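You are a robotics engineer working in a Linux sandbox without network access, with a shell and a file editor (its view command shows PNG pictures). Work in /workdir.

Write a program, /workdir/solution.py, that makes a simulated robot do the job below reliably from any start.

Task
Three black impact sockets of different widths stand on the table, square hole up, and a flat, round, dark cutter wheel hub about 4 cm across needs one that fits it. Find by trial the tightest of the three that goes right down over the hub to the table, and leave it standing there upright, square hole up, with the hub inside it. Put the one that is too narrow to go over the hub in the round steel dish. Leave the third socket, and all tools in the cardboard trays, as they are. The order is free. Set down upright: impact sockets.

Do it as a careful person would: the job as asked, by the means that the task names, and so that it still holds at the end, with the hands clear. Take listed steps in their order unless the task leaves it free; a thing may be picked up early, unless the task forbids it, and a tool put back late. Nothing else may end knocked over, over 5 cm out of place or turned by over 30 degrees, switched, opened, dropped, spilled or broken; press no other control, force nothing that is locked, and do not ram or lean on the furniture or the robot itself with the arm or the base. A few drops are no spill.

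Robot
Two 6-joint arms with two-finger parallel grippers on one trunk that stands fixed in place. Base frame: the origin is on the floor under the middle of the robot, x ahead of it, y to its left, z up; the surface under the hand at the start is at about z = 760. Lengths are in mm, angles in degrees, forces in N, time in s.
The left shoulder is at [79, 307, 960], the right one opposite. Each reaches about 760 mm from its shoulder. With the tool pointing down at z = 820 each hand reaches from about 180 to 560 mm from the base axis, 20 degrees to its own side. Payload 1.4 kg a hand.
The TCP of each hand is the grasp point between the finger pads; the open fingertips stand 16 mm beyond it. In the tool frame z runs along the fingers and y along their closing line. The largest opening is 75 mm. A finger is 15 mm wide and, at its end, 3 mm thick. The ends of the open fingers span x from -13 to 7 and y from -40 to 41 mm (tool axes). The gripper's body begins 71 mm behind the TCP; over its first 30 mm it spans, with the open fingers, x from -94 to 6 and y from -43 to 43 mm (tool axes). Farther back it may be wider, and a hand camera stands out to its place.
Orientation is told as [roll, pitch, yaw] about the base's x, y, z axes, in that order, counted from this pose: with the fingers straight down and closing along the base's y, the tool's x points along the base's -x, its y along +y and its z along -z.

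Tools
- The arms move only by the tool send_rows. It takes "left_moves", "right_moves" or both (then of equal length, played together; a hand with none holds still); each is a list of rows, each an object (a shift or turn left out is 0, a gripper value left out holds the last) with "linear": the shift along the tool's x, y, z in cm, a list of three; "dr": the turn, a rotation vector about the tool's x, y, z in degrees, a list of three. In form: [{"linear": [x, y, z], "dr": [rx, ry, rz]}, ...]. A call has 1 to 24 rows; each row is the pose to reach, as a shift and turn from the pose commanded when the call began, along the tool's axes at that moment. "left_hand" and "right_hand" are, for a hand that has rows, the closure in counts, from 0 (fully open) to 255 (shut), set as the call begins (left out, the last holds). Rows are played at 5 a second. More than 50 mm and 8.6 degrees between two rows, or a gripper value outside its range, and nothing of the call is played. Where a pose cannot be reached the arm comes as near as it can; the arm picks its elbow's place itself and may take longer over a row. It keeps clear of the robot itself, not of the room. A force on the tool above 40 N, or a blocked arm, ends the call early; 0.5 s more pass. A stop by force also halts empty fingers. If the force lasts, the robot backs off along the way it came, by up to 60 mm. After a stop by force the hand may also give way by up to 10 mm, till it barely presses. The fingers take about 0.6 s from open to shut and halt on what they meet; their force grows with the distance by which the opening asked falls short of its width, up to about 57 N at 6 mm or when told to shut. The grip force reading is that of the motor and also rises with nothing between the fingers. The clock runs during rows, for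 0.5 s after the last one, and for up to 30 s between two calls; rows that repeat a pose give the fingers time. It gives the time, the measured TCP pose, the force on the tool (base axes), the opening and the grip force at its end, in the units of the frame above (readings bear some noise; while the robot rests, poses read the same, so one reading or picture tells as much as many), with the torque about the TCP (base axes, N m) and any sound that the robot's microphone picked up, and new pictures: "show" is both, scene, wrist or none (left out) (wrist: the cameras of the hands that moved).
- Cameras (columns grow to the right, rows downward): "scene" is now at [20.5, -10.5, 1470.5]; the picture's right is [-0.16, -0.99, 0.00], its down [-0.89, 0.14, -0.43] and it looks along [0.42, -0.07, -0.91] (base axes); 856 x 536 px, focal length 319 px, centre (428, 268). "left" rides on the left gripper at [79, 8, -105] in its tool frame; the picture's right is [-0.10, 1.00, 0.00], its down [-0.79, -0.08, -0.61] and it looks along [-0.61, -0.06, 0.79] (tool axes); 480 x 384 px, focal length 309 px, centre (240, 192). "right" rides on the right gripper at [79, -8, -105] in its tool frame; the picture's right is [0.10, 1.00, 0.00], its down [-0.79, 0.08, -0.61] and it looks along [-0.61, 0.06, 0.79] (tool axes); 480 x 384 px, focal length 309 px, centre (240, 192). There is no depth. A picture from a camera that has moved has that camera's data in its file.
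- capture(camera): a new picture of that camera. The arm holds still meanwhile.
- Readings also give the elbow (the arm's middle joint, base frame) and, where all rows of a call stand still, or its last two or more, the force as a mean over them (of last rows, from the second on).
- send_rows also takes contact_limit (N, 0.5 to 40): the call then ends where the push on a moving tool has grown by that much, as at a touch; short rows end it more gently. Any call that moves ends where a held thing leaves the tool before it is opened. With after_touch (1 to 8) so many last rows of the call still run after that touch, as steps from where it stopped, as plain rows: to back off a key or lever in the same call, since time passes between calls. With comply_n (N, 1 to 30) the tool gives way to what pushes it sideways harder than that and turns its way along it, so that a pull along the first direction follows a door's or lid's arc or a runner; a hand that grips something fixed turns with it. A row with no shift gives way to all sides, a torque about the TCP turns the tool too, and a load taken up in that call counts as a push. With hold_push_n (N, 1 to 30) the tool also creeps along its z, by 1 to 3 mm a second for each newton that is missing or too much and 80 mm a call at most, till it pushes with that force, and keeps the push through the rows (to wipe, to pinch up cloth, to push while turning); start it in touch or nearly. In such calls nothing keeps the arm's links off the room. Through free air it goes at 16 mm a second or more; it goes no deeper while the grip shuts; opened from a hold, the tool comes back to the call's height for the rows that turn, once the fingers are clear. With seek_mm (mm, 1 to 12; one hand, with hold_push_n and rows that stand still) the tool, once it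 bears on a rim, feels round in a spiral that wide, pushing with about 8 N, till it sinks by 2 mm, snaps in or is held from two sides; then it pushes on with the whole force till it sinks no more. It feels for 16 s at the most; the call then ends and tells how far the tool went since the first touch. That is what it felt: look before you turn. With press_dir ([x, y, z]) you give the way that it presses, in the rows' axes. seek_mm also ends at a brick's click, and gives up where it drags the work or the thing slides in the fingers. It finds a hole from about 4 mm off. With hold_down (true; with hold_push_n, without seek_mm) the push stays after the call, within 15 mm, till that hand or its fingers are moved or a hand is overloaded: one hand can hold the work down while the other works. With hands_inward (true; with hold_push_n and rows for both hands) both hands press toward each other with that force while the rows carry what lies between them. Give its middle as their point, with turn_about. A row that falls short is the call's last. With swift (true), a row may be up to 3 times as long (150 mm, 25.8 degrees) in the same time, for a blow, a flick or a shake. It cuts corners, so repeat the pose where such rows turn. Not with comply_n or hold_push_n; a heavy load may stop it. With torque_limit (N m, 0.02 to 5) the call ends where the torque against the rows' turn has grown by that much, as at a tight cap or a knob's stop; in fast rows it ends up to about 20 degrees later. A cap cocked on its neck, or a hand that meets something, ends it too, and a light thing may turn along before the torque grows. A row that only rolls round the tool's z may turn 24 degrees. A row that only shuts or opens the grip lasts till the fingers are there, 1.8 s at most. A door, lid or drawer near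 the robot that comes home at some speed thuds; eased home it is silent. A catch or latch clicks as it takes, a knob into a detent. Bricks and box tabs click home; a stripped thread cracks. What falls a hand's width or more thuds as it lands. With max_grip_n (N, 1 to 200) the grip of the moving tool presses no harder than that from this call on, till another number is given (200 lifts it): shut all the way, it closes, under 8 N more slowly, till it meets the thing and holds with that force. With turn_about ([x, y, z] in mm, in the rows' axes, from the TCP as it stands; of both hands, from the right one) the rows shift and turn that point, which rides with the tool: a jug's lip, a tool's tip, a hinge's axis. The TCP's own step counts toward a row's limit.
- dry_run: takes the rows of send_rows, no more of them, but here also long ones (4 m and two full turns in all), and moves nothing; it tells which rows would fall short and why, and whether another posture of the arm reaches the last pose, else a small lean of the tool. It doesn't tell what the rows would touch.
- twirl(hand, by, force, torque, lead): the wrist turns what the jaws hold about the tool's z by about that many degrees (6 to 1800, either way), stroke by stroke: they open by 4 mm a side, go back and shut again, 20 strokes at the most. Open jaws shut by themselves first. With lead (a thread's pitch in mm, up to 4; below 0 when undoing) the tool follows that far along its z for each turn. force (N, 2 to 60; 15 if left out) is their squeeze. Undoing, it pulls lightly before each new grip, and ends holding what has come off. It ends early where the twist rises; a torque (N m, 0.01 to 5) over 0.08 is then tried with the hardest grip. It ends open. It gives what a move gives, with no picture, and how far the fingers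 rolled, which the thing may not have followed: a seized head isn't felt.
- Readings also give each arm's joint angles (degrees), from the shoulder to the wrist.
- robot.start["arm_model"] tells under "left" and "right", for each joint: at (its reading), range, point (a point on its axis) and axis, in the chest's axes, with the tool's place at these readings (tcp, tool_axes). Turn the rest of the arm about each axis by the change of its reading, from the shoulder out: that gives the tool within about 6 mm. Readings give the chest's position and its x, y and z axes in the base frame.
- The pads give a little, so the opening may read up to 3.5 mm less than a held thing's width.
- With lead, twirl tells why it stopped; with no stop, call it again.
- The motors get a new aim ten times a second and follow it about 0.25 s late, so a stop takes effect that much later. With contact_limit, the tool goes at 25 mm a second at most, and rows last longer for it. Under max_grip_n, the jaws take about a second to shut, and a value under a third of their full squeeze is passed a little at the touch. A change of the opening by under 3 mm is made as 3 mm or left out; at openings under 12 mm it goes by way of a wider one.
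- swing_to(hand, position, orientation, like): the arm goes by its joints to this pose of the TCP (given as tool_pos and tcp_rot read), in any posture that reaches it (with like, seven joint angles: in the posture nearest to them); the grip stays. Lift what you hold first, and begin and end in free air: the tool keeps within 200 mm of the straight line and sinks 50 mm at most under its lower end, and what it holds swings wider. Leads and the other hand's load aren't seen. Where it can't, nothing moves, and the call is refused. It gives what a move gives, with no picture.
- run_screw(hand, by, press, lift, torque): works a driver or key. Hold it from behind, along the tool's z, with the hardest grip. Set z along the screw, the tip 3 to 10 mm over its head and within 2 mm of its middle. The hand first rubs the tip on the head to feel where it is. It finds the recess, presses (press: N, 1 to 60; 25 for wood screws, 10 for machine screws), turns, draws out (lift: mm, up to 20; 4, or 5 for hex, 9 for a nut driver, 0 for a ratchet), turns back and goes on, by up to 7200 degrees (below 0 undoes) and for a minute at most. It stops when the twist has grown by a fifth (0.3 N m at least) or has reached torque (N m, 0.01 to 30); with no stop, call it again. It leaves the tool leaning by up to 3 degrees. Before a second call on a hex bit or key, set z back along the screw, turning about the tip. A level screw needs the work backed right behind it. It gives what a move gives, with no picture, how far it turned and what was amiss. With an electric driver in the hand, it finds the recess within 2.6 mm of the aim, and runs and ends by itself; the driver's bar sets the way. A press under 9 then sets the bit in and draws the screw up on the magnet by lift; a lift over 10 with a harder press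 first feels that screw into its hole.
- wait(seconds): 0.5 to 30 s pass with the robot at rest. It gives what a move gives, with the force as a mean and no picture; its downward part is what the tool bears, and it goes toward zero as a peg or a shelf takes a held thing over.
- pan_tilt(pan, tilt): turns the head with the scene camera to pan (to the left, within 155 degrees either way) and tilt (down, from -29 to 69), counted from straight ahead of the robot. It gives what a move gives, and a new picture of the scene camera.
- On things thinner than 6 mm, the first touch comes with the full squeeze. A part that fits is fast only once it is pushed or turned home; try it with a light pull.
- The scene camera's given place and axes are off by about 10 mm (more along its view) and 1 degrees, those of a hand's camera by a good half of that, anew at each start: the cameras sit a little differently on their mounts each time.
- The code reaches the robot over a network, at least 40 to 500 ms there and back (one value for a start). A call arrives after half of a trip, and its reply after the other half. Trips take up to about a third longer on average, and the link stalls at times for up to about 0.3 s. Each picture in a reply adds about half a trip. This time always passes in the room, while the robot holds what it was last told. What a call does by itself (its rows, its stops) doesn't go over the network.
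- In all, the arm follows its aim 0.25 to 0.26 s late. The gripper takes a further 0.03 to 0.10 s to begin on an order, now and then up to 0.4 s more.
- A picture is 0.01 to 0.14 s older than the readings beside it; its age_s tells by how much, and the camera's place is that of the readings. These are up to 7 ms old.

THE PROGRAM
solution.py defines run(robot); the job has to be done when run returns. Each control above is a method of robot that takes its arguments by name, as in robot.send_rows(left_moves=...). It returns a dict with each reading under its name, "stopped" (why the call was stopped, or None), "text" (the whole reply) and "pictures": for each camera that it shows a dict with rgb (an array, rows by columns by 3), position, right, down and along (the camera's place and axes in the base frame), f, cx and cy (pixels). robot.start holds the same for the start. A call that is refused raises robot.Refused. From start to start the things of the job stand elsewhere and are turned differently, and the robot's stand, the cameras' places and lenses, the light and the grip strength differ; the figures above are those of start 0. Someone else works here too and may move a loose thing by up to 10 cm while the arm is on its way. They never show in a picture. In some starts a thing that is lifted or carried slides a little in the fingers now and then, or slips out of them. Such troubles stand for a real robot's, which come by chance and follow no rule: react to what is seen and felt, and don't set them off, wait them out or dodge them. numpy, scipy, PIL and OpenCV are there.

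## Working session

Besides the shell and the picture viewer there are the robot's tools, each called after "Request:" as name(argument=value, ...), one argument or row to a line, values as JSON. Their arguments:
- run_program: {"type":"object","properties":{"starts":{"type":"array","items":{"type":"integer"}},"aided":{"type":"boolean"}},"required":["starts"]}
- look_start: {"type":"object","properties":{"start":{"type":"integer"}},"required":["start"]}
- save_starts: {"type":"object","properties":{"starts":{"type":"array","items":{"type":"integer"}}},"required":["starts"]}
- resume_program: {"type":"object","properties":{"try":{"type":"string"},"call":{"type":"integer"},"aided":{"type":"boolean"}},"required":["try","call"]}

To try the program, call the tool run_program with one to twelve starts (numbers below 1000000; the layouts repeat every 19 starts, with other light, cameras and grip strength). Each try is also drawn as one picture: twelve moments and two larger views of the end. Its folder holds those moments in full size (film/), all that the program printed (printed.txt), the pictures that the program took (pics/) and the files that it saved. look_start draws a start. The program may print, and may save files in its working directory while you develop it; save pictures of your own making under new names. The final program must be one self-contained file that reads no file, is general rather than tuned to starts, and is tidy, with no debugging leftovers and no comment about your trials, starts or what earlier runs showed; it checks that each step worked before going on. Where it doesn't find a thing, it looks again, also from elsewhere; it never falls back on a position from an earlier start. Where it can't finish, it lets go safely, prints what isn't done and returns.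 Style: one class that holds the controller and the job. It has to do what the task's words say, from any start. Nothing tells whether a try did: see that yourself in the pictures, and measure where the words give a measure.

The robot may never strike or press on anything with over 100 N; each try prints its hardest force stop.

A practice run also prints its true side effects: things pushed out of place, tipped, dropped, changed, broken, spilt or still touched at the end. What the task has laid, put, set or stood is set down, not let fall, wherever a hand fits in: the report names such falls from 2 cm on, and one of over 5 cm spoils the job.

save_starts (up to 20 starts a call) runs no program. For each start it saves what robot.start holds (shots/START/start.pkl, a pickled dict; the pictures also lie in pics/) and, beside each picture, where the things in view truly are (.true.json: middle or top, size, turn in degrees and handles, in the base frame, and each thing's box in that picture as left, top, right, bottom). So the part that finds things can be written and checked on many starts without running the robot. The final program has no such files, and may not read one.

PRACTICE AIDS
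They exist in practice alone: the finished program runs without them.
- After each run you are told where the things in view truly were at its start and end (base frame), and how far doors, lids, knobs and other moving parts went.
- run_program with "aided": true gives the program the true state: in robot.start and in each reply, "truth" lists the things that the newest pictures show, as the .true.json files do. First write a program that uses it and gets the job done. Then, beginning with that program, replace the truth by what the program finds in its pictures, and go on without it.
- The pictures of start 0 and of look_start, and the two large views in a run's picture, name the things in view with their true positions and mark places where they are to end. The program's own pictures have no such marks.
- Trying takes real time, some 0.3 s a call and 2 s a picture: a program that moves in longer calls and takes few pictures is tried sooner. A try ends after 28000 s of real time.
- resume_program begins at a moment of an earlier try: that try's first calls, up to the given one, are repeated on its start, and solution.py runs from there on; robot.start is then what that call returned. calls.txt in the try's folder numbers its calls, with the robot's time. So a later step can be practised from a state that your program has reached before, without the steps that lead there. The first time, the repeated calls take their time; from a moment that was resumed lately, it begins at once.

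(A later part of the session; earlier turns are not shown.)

```bash
cd /workdir && sed -n 530,1114p dev/main.py
```

```text
    def rest(self, side):
        """Takes the pose that the arm has got to as its goal."""
        arm = self.arms[side]
        arm.update(goal=self.measured_angles(side), trim=np.zeros(6), way=np.zeros(6),
                   load=arm["load"] if self.held else 0.0)

    def fingers(self, side, closure):
        rows = [{"linear": [0, 0, 0], "dr": [0, 0, 0]}] * 5
        self.take(side, self.robot.send_rows(**{side + "_moves": rows, side + "_hand": closure}))
        return self.last[side + "_gripper_width"]

    def park(self, side, out):
        """Lifts the empty hand and takes it out of the scene camera's way."""
        arm = self.arms[side]
        if arm["parked"] == out:
            return
        position, frame = self.goal(side)
        if position[2] < TABLE + 130:
            self.move(side, self.standing_off(side, (flat(position) + (TABLE + 140) * UP, frame), 40, 0), stride=40)
        if self.last[side + "_gripper_width"] < 70:
            self.fingers(side, 0)
        parked = np.array([340, SIDES[side] * out, TABLE + 280]), tool_frame(SIDES[side] * 30, 22)
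        for position, frame in self.joint_way(side, parked, 11)[1:]:
            self.move(side, (np.maximum(position, [-np.inf, -np.inf, TABLE + 135]), frame), stride=90)
        arm["parked"] = out

    # Seeing

    def look(self, side):
        """The hand camera's view, placed by the fingertips and levelled by what stood upright in it."""
        arm = self.arms[side]
        self.take(side, self.robot.wait(seconds=0.5 + 0.1 * strain(arm["goal"])))
        view = make_view(self.robot.capture(camera=side)["pictures"][side])
        if self.last[side + "_gripper_width"] > 73 and arm["backdrop"] is not None:
            arm["backdrop"] = np.maximum(arm["backdrop"], view["grey"])
            shift = mount_error(dict(view, grey=arm["backdrop"], eye=arm["eye"], axes=arm["optics"]))
            if shift is not None:
                arm["eye_shift"] = -shift
        position, frame = self.pose(side)
        return dict(view, eye=position + frame @ (arm["eye"] + arm["eye_shift"]), axes=arm["optics"] @ frame.T)

    def level(self, side, found, most):
        """Takes a socket that stands or lies true within so many degrees to do so exactly, and corrects the arm."""
        error = min(tilt_of(found["axis"]) - np.array([0, LYING_TILT, 180]), key=abs)
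        if abs(error) > most:
            return found["foot"], found["axis"]
        arm, (position, frame) = self.arms[side], self.pose(side)
        turn = Rot.from_rotvec(unit(np.cross(found["axis"], UP)) * error, degrees=True).as_matrix()
        arm.update(bend=arm["bend"] @ frame.T @ turn @ frame, levelled=arm["levelled"] or found["axis"][2] > 0.9)
        return position + turn @ (found["foot"] - position), turn @ found["axis"]

    def likeliest(self, view, name, places, axes):
        """The best (merit, place, axis) of the thing in this view, given the places of those found before it."""
        options = [option for axis in axes for option in candidates(view, name, axis)]
        if name == "hub" and name in self.places:
            options = [(merit - (span(place - self.places[name]) > 150), place, axis) for merit, place, axis in options]
        elif places and name != "wide":
            options = [(merit - min(span(place - other) for other in places.values()) // 250 * 0.2, place, axis)
                       for merit, place, axis in options]
        if name == "narrow" and "dish" in places and len(axes) == 1:
            options += dish_candidates(view, name, places["dish"])
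        return max(options, key=lambda option: option[0])

    def read_table(self, view):
        """The places of the job's things that this view shows, and the view without them.
        A hub that a socket hides keeps its place."""
        places = {}
        for name, least, axes in SEARCHES:
            fallen = len(axes) > 1
            if name in places or (fallen and not self.places):
                continue
            merit, place, axis = self.likeliest(view, name, places, axes)
            if merit > (0.52 if fallen and span(place - self.places["hub"]) < 100 else least):
                places[name] = place
                if name != "dish":
                    view = hide(view, outline(view, name, place + resting(name, axis), axis)[1])
        for name in set(WEIGHT) & set(places):
            if "hub" in self.places and span(places[name] - self.places["hub"]) < 70:
                places.setdefault("hub", self.places["hub"])
        return places, view

    def survey(self):
        """Finds all five things, looking again with head and hands elsewhere if need be."""
        for pan, tilt, out in SURVEYS:
            for side in sorted(SIDES, key=lambda name: name != self.side):
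                self.park(side, out)
            self.last = self.robot.pan_tilt(pan=pan, tilt=tilt)
            view = make_view(self.last["pictures"]["scene"])
            self.scene_shift = self.scene_shift if self.places else depth_error(view)
            places, self.scene = self.read_table(advanced(view, self.scene_shift))
            missing = {"dish", *PROFILES} - set(places)
            if not missing:
                self.hub_home = self.hub_home if self.places else places["hub"]
                self.places = places
                return
        raise RuntimeError("not found: " + ", ".join(sorted(missing)))

    def in_hand(self, view):
        """Measures anew how the socket sits in the fingers; gives the view without it."""
        held, (position, frame) = self.held, self.pose(self.side)
        foot, axis = position + frame @ held["foot"], frame @ held["axis"]
        found = fit(view, held["name"], foot, axis, lean=2.0, gripped=True, reaches=(4, 3, 2, 2))
        if found["support"] < 0.55:
            grip = GRIP_HEIGHT[held["name"]]
            fits = [locate(view, held["name"], foot + grip * (axis - way), (0, 0, 18), way, lean=6.0, gripped=True)
                    for way in Rot.from_rotvec(np.outer((0, -10, 10, -20, 20), frame[:, 1]), degrees=True).apply(axis)]
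            found = max([found] + [other for other in fits if other], key=lambda other: other["support"])
        if found["support"] < 0.45:
            self.check_grip()
            return view
        held.update(foot=frame.T @ (found["foot"] - position), axis=frame.T @ found["axis"])
        return hide(view, found["outline"])

    def mouth(self):
        position, frame = self.pose(self.side)
        return position + frame @ self.held["foot"]

    # Planning

    def room(self, points, radii, ignore):
        """The least room between these balls and the things on the table."""
        height = points[..., 2] - TABLE
        room = (height - radii + 20).min()
        for name, foot in self.places.items():
            if name == ignore:
                continue
            distance = np.linalg.norm(points[..., :2] - foot[:2], axis=-1)
            if name == "dish":
                within = wall_radius(height) - 2 - distance
                gaps = [(np.maximum(within, distance - DISH_RIM[0] - 3), height - DISH_RIM[1] - 1),
                        (distance - DISH_FLOOR[0], height - DISH_FLOOR[1])]
            else:
                gaps = [(distance - radius, height - top) for radius, top in PROFILES[name]]
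            for beside, above in gaps:
                apart = np.hypot(np.maximum(beside, 0), np.maximum(above, 0)) + np.minimum(np.maximum(beside, above), 0)
                room = min(room, (apart - radii).min())
        return room

    def clearance(self, poses, ignore, balls=HAND_BALLS):
        """The least room that the hand keeps at these poses."""
        points = np.array([position + balls[:, :3] @ frame.T for position, frame in poses])
        return self.room(points, balls[:, 3], ignore)

    def least_rise(self, position, frame):
        """The hand's height at which its socket touches the table, and how far above that both clear everything."""
        held, bias = self.held, self.arms[self.side]["bias"]
        rim = circle(RADIUS[held["name"]], np.linspace(0, 2 * np.pi, 16)) @ righting(held["axis"]) + held["foot"]
        rims = np.vstack([rim, rim + SOCKET_HEIGHT * held["axis"]])
        balls = np.vstack([HAND_BALLS, np.column_stack([rims, np.zeros(len(rims))])])
        ground = TABLE - (rims @ frame[2]).min()
        for rise in range(LOW_CARRY, 100, 3):
            raised = flat(position - bias) + (ground + rise) * UP, frame
            if self.clearance([raised], held["name"], balls) > 10 + rise / 12:
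                break
        return ground + bias[2], rise

    @staticmethod
    def grip_pose(name, foot, frame, axis=UP):
        """The hand round the socket's nearer end; the flatter it lies, the higher it must be for its camera."""
        reach = max(GRIP_HEIGHT[name], 34 + 1.2 * (pitch_of(frame) - 50)) - SOCKET_HEIGHT / 2
        reach = 0.0 if crosswise(frame, axis) else np.copysign(reach, axis @ frame[:, 2])
        return foot + (SOCKET_HEIGHT / 2 - reach) * axis - frame @ PAD_MIDDLE, frame

    def standing_off(self, side, pose, back, up):
        """The pose drawn back and up; higher instead, where it would come too near the shoulder."""
        way, shoulder = unit(flat(pose[1][:, 2])), self.arms[side]["points"][0]
        lacking = np.clip(NEAREST_REACH - span(pose[0] - back * way - shoulder), 0, 0.7 * back)
        return pose[0] - (back - lacking) * way + (up + 0.4 * lacking) * UP, pose[1]

    def bearing(self, side, place):
        """The heading from the shoulder to place."""
        return np.degrees(np.arctan2(*(place - self.arms[side]["points"][0])[1::-1]))

    def hindrance(self, side, name, place, grip):
        """The cost of what stands in the way of this grip, or of the camera's view on the way to it."""
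        coming = self.clearance([self.standing_off(side, grip, *step) for step in APPROACH], name)
        crowding = max(0.0, 22 - min(coming, self.clearance([grip], name, CLOSING_BALLS)))
        eye, front = grip[0] + grip[1] @ self.arms[side]["eye"], place - 25 * unit(flat(grip[1][:, 2]))
        hidden = sum(self.room(np.linspace(front + aside * grip[1][:, 1], eye, 14), 0, name) < 2
                     for aside in (-20, 0, 20))
        return 0.15 * crowding ** 2 + 25 * max(0.0, crowding - 15) + 120 * max(0.0, crowding - 22) + 35 * hidden

    def best_heading(self, side, name, place, pitch, axis=UP, offsets=range(-60, 61, 10)):
        """(cost, heading, strain) of the best way to hold the socket at place with this arm and pitch."""
        arm, foot = self.arms[side], place + resting(name, axis)
        distance = span(place - arm["points"][0])
        options, best = [], (np.inf, 0.0, np.inf)
        for offset in offsets if distance < 780 else ():
            heading = self.bearing(side, place) + offset
            frame = tool_frame(heading, pitch)
            tries = sum(np.exp(-((heading - before) / 22) ** 2) for other, where, before in self.approaches
                        if side == other and span(place - where) < 20)
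            cost = 0.3 * abs(offset) + 0.05 * distance + 60 * min(tries, 4) + awkwardness(frame, axis)
            if np.isfinite(cost):
                cost += self.hindrance(side, name, place, self.grip_pose(name, foot, frame, axis))
                options.append((cost, heading))
        for cost, heading in sorted(options):
            if cost < best[0]:
                pose = self.grip_pose(name, foot + arm["bias"] + 25 * UP, tool_frame(heading, pitch), axis)
                angles, miss = self.solve(side, pose, arm["at"])
                if miss < 28:
                    best = min(best, (cost + 1.5 * strain(angles) ** 2 + 100 * miss, heading, strain(angles) + miss))
        return best

    def plan(self, name, stops, sides=SIDES):
        """The arm and tool frames that best suit the socket's place and its stops; no frame for a stop too far."""
        options = []
        for side in sides:
            for pitch in PITCHES:
                total, heading, _ = self.best_heading(side, name, self.places[name], pitch)
                frames = [tool_frame(heading, pitch)]
                for stop, forfeit in zip(stops, (400, 200)):
                    cost, heading, strained = self.best_heading(side, name, stop, pitch)
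                    workable = strained < 8 and pitch <= FLATTEST_WORK
                    total += cost if workable else forfeit
                    frames.append(tool_frame(heading, pitch) if workable else None)
                options.append((total + 0.8 * abs(pitch - BEST_PITCH), side, frames))
        total, side, frames = min(options, key=lambda option: option[0])
        if not np.isfinite(total):
            raise RuntimeError("the %s socket is out of reach" % name)
        return side, frames

    def plan_tip(self, name, place, axis, sides=SIDES):
        """(cost, arm, tool frame) of the best way to take the fallen socket at place."""
        (cost, heading, _), side, pitch = min(
            (self.best_heading(side, name, place, pitch, axis, range(-90, 91, 10)), side, pitch)
            for side in sides for pitch in ((30, 45, 52) if span(axis) > 0.7 else (53,)))
        return cost, side, tool_frame(heading, pitch)

    def free_spots(self, name, shifts):
        """Places for this socket on bare table, so far beyond the line from the dish to the wide socket."""
        line = np.linspace(self.places["dish"], self.places["wide"], 36)
        spots = np.vstack([line + [shift, 0, 0] for shift in shifts])
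        front = spots[:, None] + np.vstack([circle(radius, np.linspace(2.5, 3.8, 5)) for radius in range(0, 51, 4)])
        grey = sample(self.scene, project(self.scene, front))
        shadow = np.linalg.norm(front - self.places[name], axis=2) < RADIUS[name] + 25
        spots = spots[~((np.abs(grey / np.nanpercentile(grey, 65) - 1) > 0.3) & ~shadow).any(1)]
        for other, place in self.places.items():
            if other != name:
                spots = spots[np.linalg.norm((spots - place)[:, :2], axis=1) > RADIUS[other] + 54]
        if len(spots) == 0:
            raise RuntimeError("there is no free place for the %s socket" % name)
        return spots

    def plan_lay(self, side, name, pitch, axis):
        """The pose in which to set down a fallen socket that is held at this pitch, with this axis in the hand:
        upright after a quarter turn if that can be, or else lying where it can best be taken from its top."""
        spots = self.free_spots(name, (-64, -42, -20, 20))
        merits = [min(self.room(spot + 30 * UP, 0, name), 80) - max(span(spot - self.arms[side]["points"][0]), 500)
                  for spot in spots]
        turns = [(pitch, offset) for offset in range(-90, 91, 15)]
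        turns += [(pitch - 93, offset) for offset in (-120, -105, 105, 120) if pitch > 44]
        options = []
        for spot in peaks(spots, np.array(merits), 6, 30):
            for pitch, offset in turns:
                frame = tool_frame(self.bearing(side, spot) + offset, pitch)
< truncated lines 257-305 >
... each step, and takes its weight."""
        side, arm, place = self.side, self.arms[self.side], self.places[name]
        self.approaches.append((side, place, heading_of(frame)))
        crowded = axis[2] > 0.7 and self.clearance([self.grip_pose(name, place, frame)], name) < 16
        for number, step in enumerate(APPROACH + APPROACH[-1:] * 6):
            if number == 1 and crowded and name == "narrow":
                self.fingers(side, SNUG_CLOSURE)
            self.move(side, self.standing_off(side, self.grip_pose(name, foot, frame, axis), *step), stride=45)
            found = self.sight(name, foot - resting(name, axis), 1.3 * strain(arm["goal"]) + 15 * UP, [axis])
            foot, axis = self.level(side, found, 5 if number < 2 else -1)
            if number == 0 or strain(arm["goal"]) < 4:
                arm["bias"] = foot - resting(name, axis) - place
            error = self.grip_pose(name, foot, frame, axis)[0] - self.pose(side)[0]
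            back, aside, down = error @ tool_frame(heading_of(frame), 0)
            if abs(aside) < 2 and np.linalg.norm(error) < 3.5:
                break
        if abs(aside) > 6 or abs(down) > 7 or not -15 < back < 7:
            raise RuntimeError("the hand does not settle round the %s socket" % name)
        width, kept = (SOCKET_HEIGHT, [0, 1, 0]) if crosswise(frame, axis) else (2 * RADIUS[name], [1, 0, 1])
        if abs(self.fingers(side, 255) - width + 2) > 6:
            self.fingers(side, 0)
            raise RuntimeError("the fingers missed the %s socket" % name)
        position, frame = self.pose(side)
        along, middle = unit(frame.T @ axis * kept), frame.T @ (foot + SOCKET_HEIGHT / 2 * axis - position)
        self.held = {"name": name, "foot": middle * [1, 0, 1] - SOCKET_HEIGHT / 2 * along, "axis": along}
        if axis[2] > 0.7:
            self.in_hand(self.look(side))
        self.rest(side)
        position, frame = self.goal(side)
        self.move(side, (position + 3 * UP, frame), load=WEIGHT[name], free=False)

    def pick(self, name, stops):
        """Takes the socket; gives a tool frame for each stop, or None where it has to be taken anew for that."""
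        side, frames = self.plan(name, stops)
        foot, axis = self.first_look(side, name, frames[0])
        if axis[2] < 0.7:
            self.tip(name, axis)
            return [None] * len(stops)
        frames = self.plan(name, stops, [side])[1]
        self.grip(name, foot, axis, frames[0])
        return frames[1:] if self.arms[side]["levelled"] else [None] * len(stops)

    def tip(self, name, axis):
        """Takes a fallen socket and sets it down a step nearer to standing upright."""
        cost, side, frame = self.plan_tip(name, self.places[name], axis)
        if not np.isfinite(cost):
            raise RuntimeError("the fallen %s socket is out of reach" % name)
        self.park(self.side, SURVEYS[0][2])
        foot, axis = self.first_look(side, name, frame)
        cost, _, frame = self.plan_tip(name, self.places[name], axis, [side])
        if axis[2] > 0.7 or not np.isfinite(cost):
            raise RuntimeError("the %s socket does not lie as it seemed to" % name)
        self.grip(name, foot, axis, frame)
        self.skim(self.joint_way(side, self.plan_lay(side, name, pitch_of(frame), self.held["axis"]), 8), 30)
        self.put_down()

    def holding_pose(self, mouth, frame, axis=UP):
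        """The pose near this frame that has the held socket's mouth there and its axis along axis."""
        frame = righting(axis).T @ righting(frame @ self.held["axis"]) @ frame
        return mouth - frame @ self.held["foot"], frame

    def lift(self, height):
        """Raises the socket's mouth to at least this height, drawing a stretched arm in as it goes."""
        arm = self.arms[self.side]
        inward = unit(flat(arm["points"][0] - self.mouth()))
        place = flat(self.mouth()) + height * UP + strain(arm["goal"]) * inward
        for _ in range(3):
            if self.mouth()[2] < height - 4:
                self.move(self.side, self.holding_pose(place, self.goal(self.side)[1]), stride=15)

    def skim(self, poses, least=0):
        """Takes the socket along these poses, low over the table till something on the way calls for more."""
        grounds, rises = np.array([self.least_rise(*pose) for pose in poses + poses[-1:]]).T
        for (position, frame), ground, rise in zip(poses, grounds, np.maximum.accumulate(rises)[1:]):
            self.move(self.side, (flat(position) + (ground + max(rise, least)) * UP, frame), stride=35)

    def carry(self, foot, frame):
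        """Carries the socket upright to over foot."""
        self.lift(TABLE + self.arms[self.side]["bias"][2] + LOW_CARRY)
        self.in_hand(self.look(self.side))
        first = self.holding_pose(self.mouth(), self.goal(self.side)[1])
        final = self.holding_pose(foot, frame)
        self.skim(between(first, final, np.linspace(0, 1, int(span(final[0] - first[0]) / 28) + 2)))

    def put_down(self):
        """Lowers the socket where it is, lets its weight sink the soft arm till something bears it, and lets go."""
        position, frame = self.goal(self.side)
        for height in np.arange(position[2] - 10, self.least_rise(position, frame)[0] - 5, -10):
            if self.pose(self.side)[0][2] - self.goal(self.side)[0][2] < 12:
                self.move(self.side, (flat(position) + height * UP, frame), free=False)
        for _ in range(6):
            self.rest(self.side)
            height = self.pose(self.side)[0][2]
            self.arms[self.side]["load"] = WEIGHT[self.held["name"]]
            self.move(self.side, self.goal(self.side), load=0.0, free=False)
            if height - self.pose(self.side)[0][2] < 4:
                break
        self.let_go()

    def stand(self, foot, frame):
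        """Lowers the socket till the ground bears it, and lets go if that is at foot's height."""
        side = self.side
        for _ in range(12):
            gap = self.mouth()[2] - foot[2]
            if gap < 1.5 or self.pose(side)[0][2] - self.goal(side)[0][2] > 12:
                break
            self.move(side, self.holding_pose(foot + max(gap - 9, -2) * UP, frame), free=gap > 14)
        self.rest(side)
        self.move(side, self.goal(side), load=0.0, free=False)
        self.in_hand(self.look(side))
        if self.mouth()[2] - foot[2] > 8:
            self.move(side, self.goal(side), load=WEIGHT[self.held["name"]], free=False)
            return False
        name, place = self.held["name"], flat(self.mouth()) + foot[2] * UP
        self.let_go()
        self.places[name] = place - self.arms[side]["bias"]
        if tilt_of(self.sight(name, place, (0, 0, 10), [UP] + FALLEN)["axis"]) > 7:
            raise RuntimeError("the %s socket does not stand upright" % name)
        return True

    def let_go(self):
        side, self.held = self.side, None
        if self.fingers(side, 0) < 70:
            raise RuntimeError("the fingers do not open")
        self.rest(side)
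        self.move(side, self.standing_off(side, self.goal(side), 45, 30), stride=20)

    def find_hub(self, frame):
        """Carries the socket to beside the hub, from where the hand's camera sees all of it."""
        hub = self.places["hub"] + self.arms[self.side]["bias"]
        ahead = unit(flat(frame[:, 2]))
        aside = np.cross(UP, ahead) * np.copysign(1, np.cross(ahead, self.mouth() - hub)[2])
        for out, back in ((61, 18), (76, 30), (-66, 24)):
            self.carry(hub - back * ahead + out * aside, frame)
            found = locate(self.in_hand(self.look(self.side)), "hub", hub, (30, 30, 20), lean=2.0)
            if found and found["spread"] < 2.5:
                return found["foot"]
        raise RuntimeError("the hub is not where it was")

    def track_hub(self, hub):
        """The hub's foot by a new picture from above it, or None where that does not show it."""
        found = locate(self.in_hand(self.look(self.side)), "hub", hub, (0, 0, 7.5), lean=1.5, rise=2.0)
        if found and abs(found["foot"][2] - hub[2]) < 11:
            return found["foot"] + HUB_HEIGHT * (found["axis"] - UP)
        return None

    def over_hub(self, hub, frame, ahead, height, lean, free):
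        way, lean = unit(flat(frame[:, 2])), np.radians(lean)
        mouth = hub + ahead * way + (HUB_HEIGHT + height) * UP
        self.move(self.side, self.holding_pose(mouth, frame, np.cos(lean) * UP - np.sin(lean) * way), free=free)

    def hook(self, hub, frame):
        """Lowers the socket onto the hub and moves it on, aiming lower where the arm hangs back above the hub."""
        slack = 0.0
        for ahead, height, lean in HOOK:
            for _ in range(3):
                self.over_hub(hub, frame, ahead, height - slack, lean, False)
                gap = self.mouth()[2] - hub[2] - HUB_HEIGHT
                if gap < 2.5 or slack > 10:
                    break
                slack += gap - 0.5

    def try_on_hub(self, frame):
        """Centres the held socket over the hub and lowers it; gives the hub's foot and whether it went down."""
        hub, way, seen = self.find_hub(frame), unit(flat(frame[:, 2])), False
        self.lift(hub[2] + HUB_HEIGHT + 13)
        for height in (13, 10, 7, 7, 7, 7):
            self.over_hub(hub, frame, HOVER_AHEAD, height, HOVER_LEAN, True)
            found = self.track_hub(hub)
            if found is not None:
                hub, seen = found, True
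            miss = self.mouth() - hub - HOVER_AHEAD * way - HUB_HEIGHT * UP
            if miss[2] < 9 and abs(miss @ way) < 2.5 and abs(np.cross(way, miss)[2]) < 1.3:
                break
        if not seen:
            raise RuntimeError("the hub is not under the socket")
        self.hook(hub, frame)
        self.in_hand(self.look(self.side))
        return hub, self.mouth()[2] - hub[2] < 0.6 * HUB_HEIGHT

    def slide_home(self):
        """Slides the hub back inside the socket, if it has been pushed far; gives their place on the table."""
        way = flat(self.hub_home + self.arms[self.side]["bias"] - self.mouth())
        if span(way) > 28:
            position, frame = self.goal(self.side)
            self.move(self.side, (position + way, frame), stride=10, free=False)
        return flat(self.mouth())

    def put_in_dish(self, frame):
        """Centres the held socket over the dish by the rings that the hand's camera sees, and stands it there."""
        dish = self.places["dish"] + self.arms[self.side]["bias"]
        self.carry(dish, frame)
        self.lift(dish[2] + DISH_RIM[1] + 10)
        for _ in range(3):
            feet = grid(dish, (100, 100, 4), (3, 3, 4))
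            shift = flat(feet[ring_merits(self.in_hand(self.look(self.side)), feet, 2.0).argmax()] - dish)
            if span(shift) > 60:
                break
            dish = dish + 0.8 * shift
            self.move(self.side, self.holding_pose(flat(dish) + self.mouth()[2] * UP, frame))
            if span(shift) < 25 and self.stand(dish + DISH_FLOOR[1] * UP, frame):
                return
        raise RuntimeError("the dish is not where it was")

    def set_aside(self):
        """Stands the held socket on the table between dish and wide socket, where both arms reach it well."""
        side, name, bias = self.side, self.held["name"], self.arms[self.side]["bias"]
        pitch = pitch_of(self.holding_pose(self.mouth(), self.goal(side)[1])[1])
        spots = self.free_spots(name, (-42, -20, 20))
        costs = [self.best_heading(side, name, spot, pitch)[0] + 0.2 * span(spot + bias - self.mouth())
                 + max(600, *[span(spot - arm["points"][0]) for arm in self.arms.values()]) for spot in spots]
        for spot in peaks(spots, -np.array(costs), 3, 45):
            frame = tool_frame(self.best_heading(side, name, spot, pitch)[1], pitch)
            self.carry(spot + bias, frame)
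            if self.stand(spot + bias, frame):
                return
        raise RuntimeError("there is no free place for the socket")

    # The job

    def take_narrow(self):
        """Tries the narrow socket on the hub and takes it to the dish, as far as one arm can."""
        hub, dish = self.places["hub"] + HUB_HEIGHT * UP, self.places["dish"] + DISH_FLOOR[1] * UP
        frames = self.pick("narrow", [dish] if self.too_narrow else [hub, dish])
        if not self.too_narrow and frames[0] is not None:
            if self.try_on_hub(frames[0])[1]:
                raise RuntimeError("the narrowest socket came down beside the hub")
            self.too_narrow = True
        if self.too_narrow and frames[-1] is not None:
            self.put_in_dish(frames[-1])
            self.dished = True

    def take_middle(self):
        """Tries the middle socket on the hub, if this arm reaches that, and leaves it there once it is down."""
        frame, = self.pick("middle", [self.places["hub"]])
        if frame is None:
            return
        for _ in range(4):
            foot, down = self.try_on_hub(frame)
            if down and self.stand(self.slide_home() + foot[2] * UP, frame):
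                self.places["hub"], self.seated = flat(self.places["middle"]) + TABLE * UP, True
                return
        raise RuntimeError("the middle socket does not go down over the hub")

    def free_hands(self):
        """Stands a held socket on a free spot; failing that, lowers it where it is."""
        try:
            if self.held and (self.pose(self.side)[1] @ self.held["axis"])[2] > 0.7:
                self.set_aside()
        finally:
            if self.held:
                self.put_down()

    def check(self):
        """Looks over the table with free hands, and sees whether what was done still holds."""
        self.free_hands()
        self.survey()
        self.dished = self.dished and span(self.places["narrow"] - self.places["dish"]) < 45
        self.seated = self.seated and span(self.places["middle"] - self.places["hub"]) < 30

    def run(self):
        """Looks at the table and does the next thing that it calls for, till nothing is left."""
        for rounds_left in reversed(range(ROUNDS)):
            try:
                self.check()
                if self.dished and self.seated:
                    print("Done: the narrowest socket stands in the dish, the next one over the hub.")
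                    return
                stuck = self.too_narrow and not self.seated and rounds_left < ROUNDS / 2
                if rounds_left > 1:
                    (self.take_middle if self.dished or stuck else self.take_narrow)()
            except (RuntimeError, self.robot.Refused) as trouble:
                print("Starting over:", trouble)
        if not self.dished:
            print("Not done: the socket that is too narrow does not stand in the dish.")
        if not self.seated:
            print("Not done: no socket stands over the hub.")


def run(robot):
    SocketJob(robot).run()
```

```bash
cd /workdir && cat dev/wrap.py; cat dev/e18.py; cat dev/e19.py; echo; cat runs/059_start81/notes.txt | cut -c1-260 | head -80
```

```text
# ---- development wrapper ----
import pickle, traceback
class Tap:
    def __init__(s, robot):
        s.r = robot; s.start = robot.start; s.Refused = robot.Refused; s.log = [('start', robot.start)]; s.tag = ''; s.notes = []; s.t = 0; s.truth = {}
        s.keep(robot.start)
    def keep(s, r):
        s.t = r.get('t', s.t)
        for o in r.get('truth') or []:
            for k, n in (('loose impact', 'narrow'), ('large impact', 'middle'), ('cutter wheel', 'hub'), ('steel parts', 'dish'), ('giant', 'wide')):
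                if o['name'].startswith(k) and 'centre' in o: s.truth[n] = (np.array(o['centre']) - [0, 0, {'hub': 7, 'dish': 21, 'wide': 42}.get(n, 28)], o.get('tilt'))
    def __getattr__(s, name):
        def call(**kw):
            r = getattr(s.r, name)(**kw); s.keep(r)
            s.log.append((s.tag, {**{k: v for k, v in r.items() if k != 'text'}, 'call': name, 'kw': kw})); return r
        return call
    def say(s, *a): s.notes.append('%3d %5.1f ' % (len(s.log) - 1, s.t) + ' '.join(str(x) for x in a))
def _trace(name, after=None):
    f = getattr(SocketJob, name)
    def g(self, *a, **kw):
        old = self.robot.tag; self.robot.tag = old + '/' + name
        try:
            r = f(self, *a, **kw)
        except Exception as e:
            if not hasattr(e, 'told'): e.told = self.robot.say('EXC', self.robot.tag, repr(e))
            raise
        finally:
            self.robot.tag = old
        if after: after(self, r, *a, **kw)
        return r
    setattr(SocketJob, name, g)
def _tr(j, n): return j.robot.truth.get(n, (np.full(3, np.nan), None))
_trace('survey', lambda j, r: j.robot.say('survey', {k: (v - _tr(j, k)[0] if j.robot.truth else v).round().tolist() for k, v in j.places.items()}))
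_trace('plan', lambda j, r, *a: j.robot.say('plan', r[0], 'pitch', round(180 - tilt_of(r[1][0][:, 2])), [None if f is None else round(heading_of(f)) for f in r[1]]))
_trace('pick', lambda j, r, *a: j.robot.say('picked eye', j.arms[j.side]['eye_shift'], 'bend', Rot.from_matrix(j.arms[j.side]['bend']).as_rotvec(degrees=True), 'bias', j.arms[j.side]['bias'], 'w', j.last[j.side + '_gripper_width'], 'q3', round(j.measured_angles(j.side)[2])))
_trace('in_hand', lambda j, r, *a: j.robot.say('  inhand', j.held['foot'] + 40 * j.held['axis'], 'tilt', np.degrees((j.pose(j.side)[1] @ j.held['axis'])[:2]), 'true', *_tr(j, j.held['name']), 'mouth', j.mouth()))
def _hub(j, r, *a):
    t = _tr(j, j.held['name'])[0] - _tr(j, 'hub')[0] + 28 * (UP - j.pose(j.side)[1] @ j.held['axis'])
    if r is not None: j.robot.say('  hub rel', j.mouth() - r - 14 * UP, 'true', t - [0, 0, 14])
    else: j.robot.say('  hub none, true', t - [0, 0, 14])
_trace('find_hub', _hub); _trace('track_hub', _hub)
_trace('stand', lambda j, r, foot, *a: j.robot.say('stood', r, 'aim', foot, 'true', {k: (v[0].tolist(), v[1]) for k, v in j.robot.truth.items() if k in ('narrow', 'middle')}))
_trace('try_on_hub', lambda j, r, *a: j.robot.say('trial', r[1], j.mouth() - r[0], 'true', *_tr(j, j.held['name']), 'hub', _tr(j, 'hub')[0]))
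_trace('first_look', lambda j, r, side, name, fr: j.robot.say('first', side, name, 'axis', r[1] * 100, 'bias', j.arms[side]['bias'], 'true', *_tr(j, name)))
_trace('grip', lambda j, r, name, foot, axis, fr: j.robot.say('gripped', j.side, 'head', round(heading_of(fr)), 'axis', j.held['axis'] * 100, 'w', j.last[j.side + '_gripper_width'], 'q3', round(j.measured_angles(j.side)[2])))
_trace('slide_home', lambda j, r: j.robot.say('slide', r - flat(j.hub_home + j.arms[j.side]['bias'])))
_trace('put_down', lambda j, r: j.robot.say('put down', j.pose(j.side)[0], j.measured_angles(j.side)))
for _n in ('tip', 'skim', 'carry', 'lift', 'let_go', 'put_in_dish', 'set_aside', 'over_hub', 'park'): _trace(_n)
def _look(j, r, side):
    j.robot.log[-1][1]['view'] = {k: r[k] for k in ('eye', 'axes')}; j.robot.log[-1][1]['held'] = dict(j.held) if j.held else None; j.robot.log[-1][1]['pose'] = j.pose(side)
_trace('look', _look)
def _move(j, r, side, *a, **kw):
    j.robot.log[-1][1]['arm'] = {k: np.copy(j.arms[side][k]) for k in ('goal', 'load')}; j.robot.log[-1][1]['meas'] = j.measured_angles(side)
_trace('move', _move)
def _swing(j, r, side, angles):
    m = j.measured_angles(side); j.robot.log[-1][1].update(aim=np.copy(angles), meas=m, side=side, lever=-j.forward(side, m)[2][2] / 1000, J=j.forward(side, m)[2])
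_trace('swing', _swing)
_locate = locate
def locate(view, name, foot, spans, *a, **kw):
    r = _locate(view, name, foot, spans, *a, **kw)
    if name != 'hub' and _tap and (r or kw.get('lean') != 8.0): _tap.say('  locate', name, *(('d', r['foot'] - foot, 'ax', r['axis'] * 57.3, 'sup %.2f m %.2f n %d' % (r['support'], r['match'], r['agreed'])) if r else ('none',)), 'true', _tap.truth.get(name, [0])[0])
    return r
_tap = None
def _orig(robot):
    import os
    return ORIG if isinstance(ORIG, str) else ORIG[min(ORIG, key=lambda k: abs(k - robot.start['t']))]
def run(robot):
    global _tap
    np.set_printoptions(suppress=True, precision=1, linewidth=200, floatmode='fixed')
    _tap = tap = Tap(robot)
    try:
        if 'arm_model' not in robot.start or globals().get('ORIG'):
            log = pickle.load(open('/workdir/runs/%s/log.pkl' % _orig(robot), 'rb')); now = tap.start; tap.start = log[0][1]; tap.log[0] = log[0]
            job = SocketJob(tap); v = make_view([r for t, r in log if r.get('call') == 'pan_tilt'][0]['pictures']['scene']); job.scene_shift = depth_error(v); job.places, job.scene = job.read_table(advanced(v, job.scene_shift))
            job.hub_home = job.places['hub']; job.last = tap.wait(seconds=0.5); job.rest('left'); job.rest('right'); job.__dict__.update(globals().get('STATE', {})); job.run()
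        else:
            SocketJob(tap).run()
    except StopIteration as e:
        print(e)
    except Exception:
        traceback.print_exc(limit=-3)
    finally:
        pickle.dump(tap.log, open('log.pkl', 'wb')); open('notes.txt', 'w').write('\n'.join(tap.notes) + '\n')
# practice set-ups: the narrow socket stood close to the dish, or laid in it; then the job
_run = SocketJob.run
def _job(self):
    tap = self.robot; g = np.random.default_rng(int(abs(tap.start['left_tool_pos'][0] * 10 + tap.start['right_tool_pos'][1] * 1000)))
    name = "narrow"
    for k in range(4):
        try:
            self.check(); P = self.places
            while True:
                a = g.uniform(0, 6.283); way = np.array([np.cos(a), np.sin(a), 0])
                spot = P["dish"] + (g.uniform(102, 118) if MODE == "tight" else g.uniform(0, 20)) * way
                if MODE != "tight" or span(spot - P[name]) < 100: break
            frame, = self.pick(name, [spot + (0 if MODE == "tight" else 14) * UP])
            if not self.held: break
            frame = self.goal(self.side)[1] if frame is None else frame
            bias = self.arms[self.side]["bias"]
            self.carry(spot + bias, frame)
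            if MODE == "tight":
                self.stand(spot + bias, frame); break
            p, f = self.goal(self.side); f = f @ Rot.from_euler("z", g.choice([-85, 85]), degrees=True).as_matrix()
            self.move(self.side, (p + 10 * UP, f)); self.move(self.side, (flat(p) + (TABLE + bias[2] + 62) * UP, f))
            self.let_go(); self.too_narrow = True; break
        except (RuntimeError, tap.Refused) as e: print("setup:", e)
    for side in SIDES: self.park(side, 440)
    for arm in self.arms.values(): arm.update(bend=np.eye(3), levelled=False, bias=np.zeros(3))
    self.approaches = []
    tap.wait(seconds=2.0); tap.capture(camera="scene"); tap.say("SETUP", tap.truth[name], tap.truth["dish"], span(tap.truth[name][0] - tap.truth["dish"][0]))
    _run(self)
SocketJob.run = _job
def _stop(self): raise StopIteration("practice ends here: dished = %s" % self.dished)
SocketJob.take_middle = _stop
ROUNDS = 20
def _stop(self): raise StopIteration("practice ends here: dished = %s" % self.dished)
SocketJob.take_middle = _stop
ROUNDS = 20

  4 118.8 survey {'dish': [20.0, 10.0, 0.0], 'wide': [23.0, 8.0, 0.0], 'middle': [20.0, 7.0, 0.0], 'narrow': [27.0, 7.0, 2.0], 'hub': [20.0, 7.0, 0.0]}
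  4 118.8 plan right pitch 26 [19, 8]
 11 127.9   locate narrow d [-22.6  -6.8  -9.5] ax [-15.6  54.7  -6.9] sup 0.78 m 0.55 n 85 true [ 489.0 -233.0  771.0]
 11 127.9 EXC /pick/first_look RuntimeError('the narrow socket is not where it was')
 22 143.4 survey {'dish': [20.0, 10.0, 0.0], 'wide': [22.0, 8.0, 0.0], 'middle': [20.0, 7.0, 0.0], 'narrow': [27.0, 7.0, 2.0], 'hub': [20.0, 7.0, 0.0]}
 22 143.4 plan right pitch 26 [19, 8]
 29 152.0   locate narrow d [-21.1  -6.7 -10.6] ax [-19.1  53.9  -4.2] sup 0.74 m 0.63 n 87 true [ 489.0 -233.0  771.0]
 29 152.0 EXC /pick/first_look RuntimeError('the narrow socket is not where it was')
 40 167.9 survey {'dish': [20.0, 10.0, 0.0], 'wide': [22.0, 8.0, 0.0], 'middle': [20.0, 7.0, 0.0], 'narrow': [27.0, 7.0, 2.0], 'hub': [20.0, 7.0, 0.0]}
 40 167.9 plan right pitch 26 [19, 8]
 47 177.6   locate narrow d [-21.5  -6.9 -10.3] ax [-19.1  53.9  -4.1] sup 0.72 m 0.56 n 80 true [ 489.0 -233.0  771.0]
 47 177.6 EXC /pick/first_look RuntimeError('the narrow socket is not where it was')
 58 193.2 survey {'dish': [20.0, 10.0, 0.0], 'wide': [22.0, 8.0, 0.0], 'middle': [20.0, 7.0, 0.0], 'narrow': [27.0, 7.0, 2.0], 'hub': [20.0, 7.0, 0.0]}
 58 193.2 plan left pitch 67 [-49, None]
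 69 206.6   locate narrow d [-15.5 -28.3  13.7] ax [-20.5   9.0  52.7] sup 0.73 m 0.49 n 41 true [ 489.0 -233.0  771.0]
 69 206.6   locate narrow d [-23.3 -27.3  13.9] ax [-22.3   9.3  52.0] sup 0.73 m 0.53 n 41 true [ 489.0 -233.0  771.0]
 69 206.6   locate narrow d [-27.6 -32.3  14.0] ax [-22.2   4.9  52.6] sup 0.74 m 0.51 n 43 true [ 489.0 -233.0  771.0]
 69 206.6   locate narrow d [  8.0 -78.2 -46.3] ax [56.0  9.1  7.9] sup 0.68 m 0.47 n 69 true [ 489.0 -233.0  771.0]
 69 206.6   locate narrow d [  6.5 -66.9   4.8] ax [ 8.5 56.3  6.3] sup 0.70 m 0.38 n 48 true [ 489.0 -233.0  771.0]
 69 206.6   locate narrow d [-21.9  -7.5  25.6] ax [-12.8  55.3   7.6] sup 0.79 m 0.66 n 63 true [ 489.0 -233.0  771.0]
 69 206.6   locate narrow d [-32.6  -5.2  25.7] ax [-12.9  55.3   7.7] sup 0.79 m 0.66 n 63 true [ 489.0 -233.0  771.0]
 69 206.6   locate narrow d [-32.7 -29.4  19.7] ax [-15.4  54.6  -7.8] sup 1.00 m 0.86 n 84 true [ 489.0 -233.0  771.0]
 69 206.6   locate narrow d [-45.8 -13.1  26.6] ax [  4.2 -57.1  -1.1] sup 0.79 m 0.50 n 54 true [ 489.0 -233.0  771.0]
 69 206.6   locate narrow d [-43.2 -13.1  28.9] ax [ 12.6 -55.8  -2.4] sup 0.88 m 0.64 n 73 true [ 489.0 -233.0  771.0]
 69 206.6   locate narrow d [-32.6 -10.9  29.1] ax [ 12.8 -55.8  -2.6] sup 0.88 m 0.63 n 73 true [ 489.0 -233.0  771.0]
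 69 206.6   locate narrow d [ 13.5 -96.0 -38.1] ax [ 46.7 -29.1 -15.9] sup 0.69 m 0.46 n 62 true [ 489.0 -233.0  771.0]
 69 206.6   locate narrow d [-25.6 -50.1   1.5] ax [ -8.0  47.0 -31.8] sup 0.65 m 0.45 n 64 true [ 489.0 -233.0  771.0]
 69 206.6 first left narrow axis [-27.0  96.1  -5.2] bias [-31.8 -20.7   6.6] true [ 489.0 -233.0  771.0] 94
 87 226.7   locate narrow d [-20.2  -6.7 -10.7] ax [-19.3  53.8  -4.1] sup 0.78 m 0.64 n 93 true [ 489.0 -233.0  771.0]
 87 226.7 EXC /pick/tip/first_look RuntimeError('the narrow socket is not where it was')
 98 241.8 survey {'dish': [20.0, 10.0, 0.0], 'wide': [22.0, 8.0, 0.0], 'middle': [20.0, 7.0, 0.0], 'narrow': [27.0, 7.0, 2.0], 'hub': [20.0, 7.0, 0.0]}
 98 241.8 plan left pitch 67 [-49, None]
109 254.8   locate narrow d [-9.3 20.3  6.3] ax [ -9.1 -31.8  46.8] sup 0.68 m 0.46 n 56 true [ 489.0 -233.0  771.0]
109 254.8   locate narrow d [-0.9 20.5  5.9] ax [ -8.7 -32.8  46.2] sup 0.68 m 0.47 n 56 true [ 489.0 -233.0  771.0]
109 254.8   locate narrow d [19.2 -6.8  0.0] ax [-5.7 56.5  7.7] sup 0.76 m 0.40 n 59 true [ 489.0 -233.0  771.0]
109 254.8   locate narrow d [2.1 7.1 6.3] ax [-11.1  56.1   3.7] sup 0.78 m 0.56 n 59 true [ 489.0 -233.0  771.0]
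109 254.8   locate narrow d [-2.5 -3.6  3.4] ax [-15.9  54.9  -4.4] sup 0.95 m 0.74 n 75 true [ 489.0 -233.0  771.0]
109 254.8   locate narrow d [ -1.0 -23.4 -12.0] ax [-26.8  42.0  28.3] sup 0.72 m 0.52 n 73 true [ 489.0 -233.0  771.0]
109 254.8   locate narrow d [ 48.9 -54.2 -57.5] ax [-56.8  -3.0  -7.0] sup 0.64 m 0.39 n 61 true [ 489.0 -233.0  771.0]
109 254.8   locate narrow d [-6.4 -6.1  3.8] ax [  2.7 -57.1  -3.4] sup 0.75 m 0.52 n 55 true [ 489.0 -233.0  771.0]
109 254.8   locate narrow d [-13.8   9.4  10.3] ax [ 12.1 -56.0   1.3] sup 0.86 m 0.64 n 66 true [ 489.0 -233.0  771.0]
109 254.8   locate narrow d [-4.8 15.1 11.2] ax [ 11.6 -56.1   2.5] sup 0.86 m 0.63 n 67 true [ 489.0 -233.0  771.0]
109 254.8   locate narrow d [ 5.4 17.2 10.9] ax [ 13.1 -55.8   0.3] sup 0.87 m 0.63 n 67 true [ 489.0 -233.0  771.0]
109 254.8 first left narrow axis [-27.9  95.9  -5.2] bias [-32.1 -20.7   6.5] true [ 489.0 -233.0  771.0] 94
127 274.7   locate narrow d [-20.1  -6.3 -10.8] ax [-19.9  53.6  -3.9] sup 0.80 m 0.60 n 94 true [ 489.0 -233.0  771.0]
127 274.7 EXC /pick/tip/first_look RuntimeError('the narrow socket is not where it was')
138 289.9 survey {'dish': [20.0, 10.0, 0.0], 'wide': [22.0, 8.0, 0.0], 'middle': [20.0, 7.0, 0.0], 'narrow': [27.0, 7.0, 2.0], 'hub': [20.0, 7.0, 0.0]}
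138 289.9 plan left pitch 67 [-49, None]
149 302.9   locate narrow d [ 26.1 -19.1 -10.7] ax [ 1.1 56.8  7.3] sup 0.76 m 0.43 n 59 true [ 489.0 -233.0  771.0]
149 302.9   locate narrow d [-1.6 15.2  6.2] ax [-13.2  55.5   5.7] sup 0.76 m 0.57 n 69 true [ 489.0 -233.0  771.0]
149 302.9   locate narrow d [-2.5 -1.6  0.3] ax [-15.6  55.0  -3.5] sup 0.94 m 0.74 n 74 true [ 489.0 -233.0  771.0]
149 302.9   locate narrow d [-8.2 -8.4 -3.6] ax [-26.1  48.4  15.9] sup 0.80 m 0.44 n 79 true [ 489.0 -233.0  771.0]
149 302.9   locate narrow d [ 48.9 -50.4 -59.7] ax [-56.6  -4.3  -7.9] sup 0.62 m 0.38 n 59 true [ 489.0 -233.0  771.0]
149 302.9   locate narrow d [-7.3 -2.7  2.1] ax [  2.9 -57.1  -3.9] sup 0.73 m 0.52 n 54 true [ 489.0 -233.0  771.0]
149 302.9   locate narrow d [-13.8  11.9   8.0] ax [ 11.6 -56.1   1.2] sup 0.90 m 0.63 n 72 true [ 489.0 -233.0  771.0]
149 302.9   locate narrow d [-4.3 15.2  8.9] ax [ 12.2 -56.0   0.9] sup 0.87 m 0.61 n 69 true [ 489.0 -233.0  771.0]
149 302.9   locate narrow d [ 2.5  5.3 20.8] ax [ 22.4 -48.5 -20.6] sup 0.63 m 0.39 n 64 true [ 489.0 -233.0  771.0]
149 302.9 first left narrow axis [-27.3  96.1  -5.2] bias [-31.8 -20.4   5.7] true [ 489.0 -233.0  771.0] 94
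167 323.1   locate narrow d [-21.0  -6.9 -10.3] ax [-18.8  54.0  -4.3] sup 0.76 m 0.66 n 90 true [ 489.0 -233.0  771.0]
167 323.1 EXC /pick/tip/first_look RuntimeError('the narrow socket is not where it was')
178 338.3 survey {'dish': [20.0, 10.0, 0.0], 'wide': [22.0, 8.0, 0.0], 'middle': [20.0, 7.0, 0.0], 'narrow': [27.0, 7.0, 2.0], 'hub': [20.0, 7.0, 0.0]}
178 338.3 plan left pitch 67 [-49, None]
189 351.5   locate narrow d [-3.8 24.4  6.1] ax [ -8.2 -32.9  46.2] sup 0.64 m 0.38 n 53 true [ 489.0 -233.0  771.0]
189 351.5   locate narrow d [15.8  1.1 -0.9] ax [-7.4 56.1  8.9] sup 0.80 m 0.39 n 64 true [ 489.0 -233.0  771.0]
189 351.5   locate narrow d [-2.1 15.3  5.5] ax [-13.4  55.4   6.3] sup 0.78 m 0.57 n 73 true [ 489.0 -233.0  771.0]
189 351.5   locate narrow d [-3.5  0.0 -0.6] ax [-17.9  54.4   2.0] sup 0.92 m 0.71 n 78 true [ 489.0 -233.0  771.0]
189 351.5   locate narrow d [-12.6  -5.7  -0.6] ax [-18.2  54.3   2.5] sup 0.89 m 0.71 n 81 true [ 489.0 -233.0  771.0]
189 351.5   locate narrow d [-25.0   9.9  13.3] ax [ 14.0 -54.8  -9.0] sup 0.72 m 0.48 n 63 true [ 489.0 -233.0  771.0]
189 351.5   locate narrow d [-14.0  11.8   7.4] ax [ 11.3 -56.2   1.2] sup 0.91 m 0.62 n 73 true [ 489.0 -233.0  771.0]
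189 351.5   locate narrow d [-3.5 14.0  7.5] ax [ 11.4 -56.1   1.1] sup 0.90 m 0.63 n 72 true [ 489.0 -233.0  771.0]
189 351.5 first left narrow axis [-31.7  94.7  -5.2] bias [-30.4 -28.6  19.1] true [ 489.0 -233.0  771.0] 94
207 371.4   locate narrow d [-20.5  -6.2 -10.6] ax [-19.6  53.7  -3.7] sup 0.77 m 0.65 n 91 true [ 489.0 -233.0  771.0]
207 371.4 EXC /pick/tip/first_look RuntimeError('the narrow socket is not where it was')
218 386.5 survey {'dish': [20.0, 10.0, 0.0], 'wide': [22.0, 8.0, 0.0], 'middle': [20.0, 7.0, 0.0], 'narrow': [27.0, 7.0, 2.0], 'hub': [20.0, 7.0, 0.0]}
218 386.5 plan left pitch 67 [-49, None]
229 399.7   locate narrow d [ 2.0 22.6 -7.3] ax [ -5.5 -36.0  44.2] sup 0.67 m 0.45 n 55 true [ 489.0 -233.0  771.0]
229 399.7   locate narrow d [14.5  7.3  1.0] ax [-15.1  54.7   7.8] sup 0.83 m 0.51 n 72 true [ 489.0 -233.0  771.0]
229 399.7   locate narrow d [ 3.3 10.4  1.4] ax [-16.0  54.4   8.4] sup 0.83 m 0.53 n 71 true [ 489.0 -233.0  771.0]
229 399.7   locate narrow d [-0.7 -3.2 -1.9] ax [-16.7  54.5  -5.6] sup 0.88 m 0.71 n 72 true [ 489.0 -233.0  771.0]
229 399.7   locate narrow d [ -5.5 -10.6  -6.4] ax [-26.6  49.2  12.3] sup 0.67 m 0.39 n 67 true [ 489.0 -233.0  771.0]
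```

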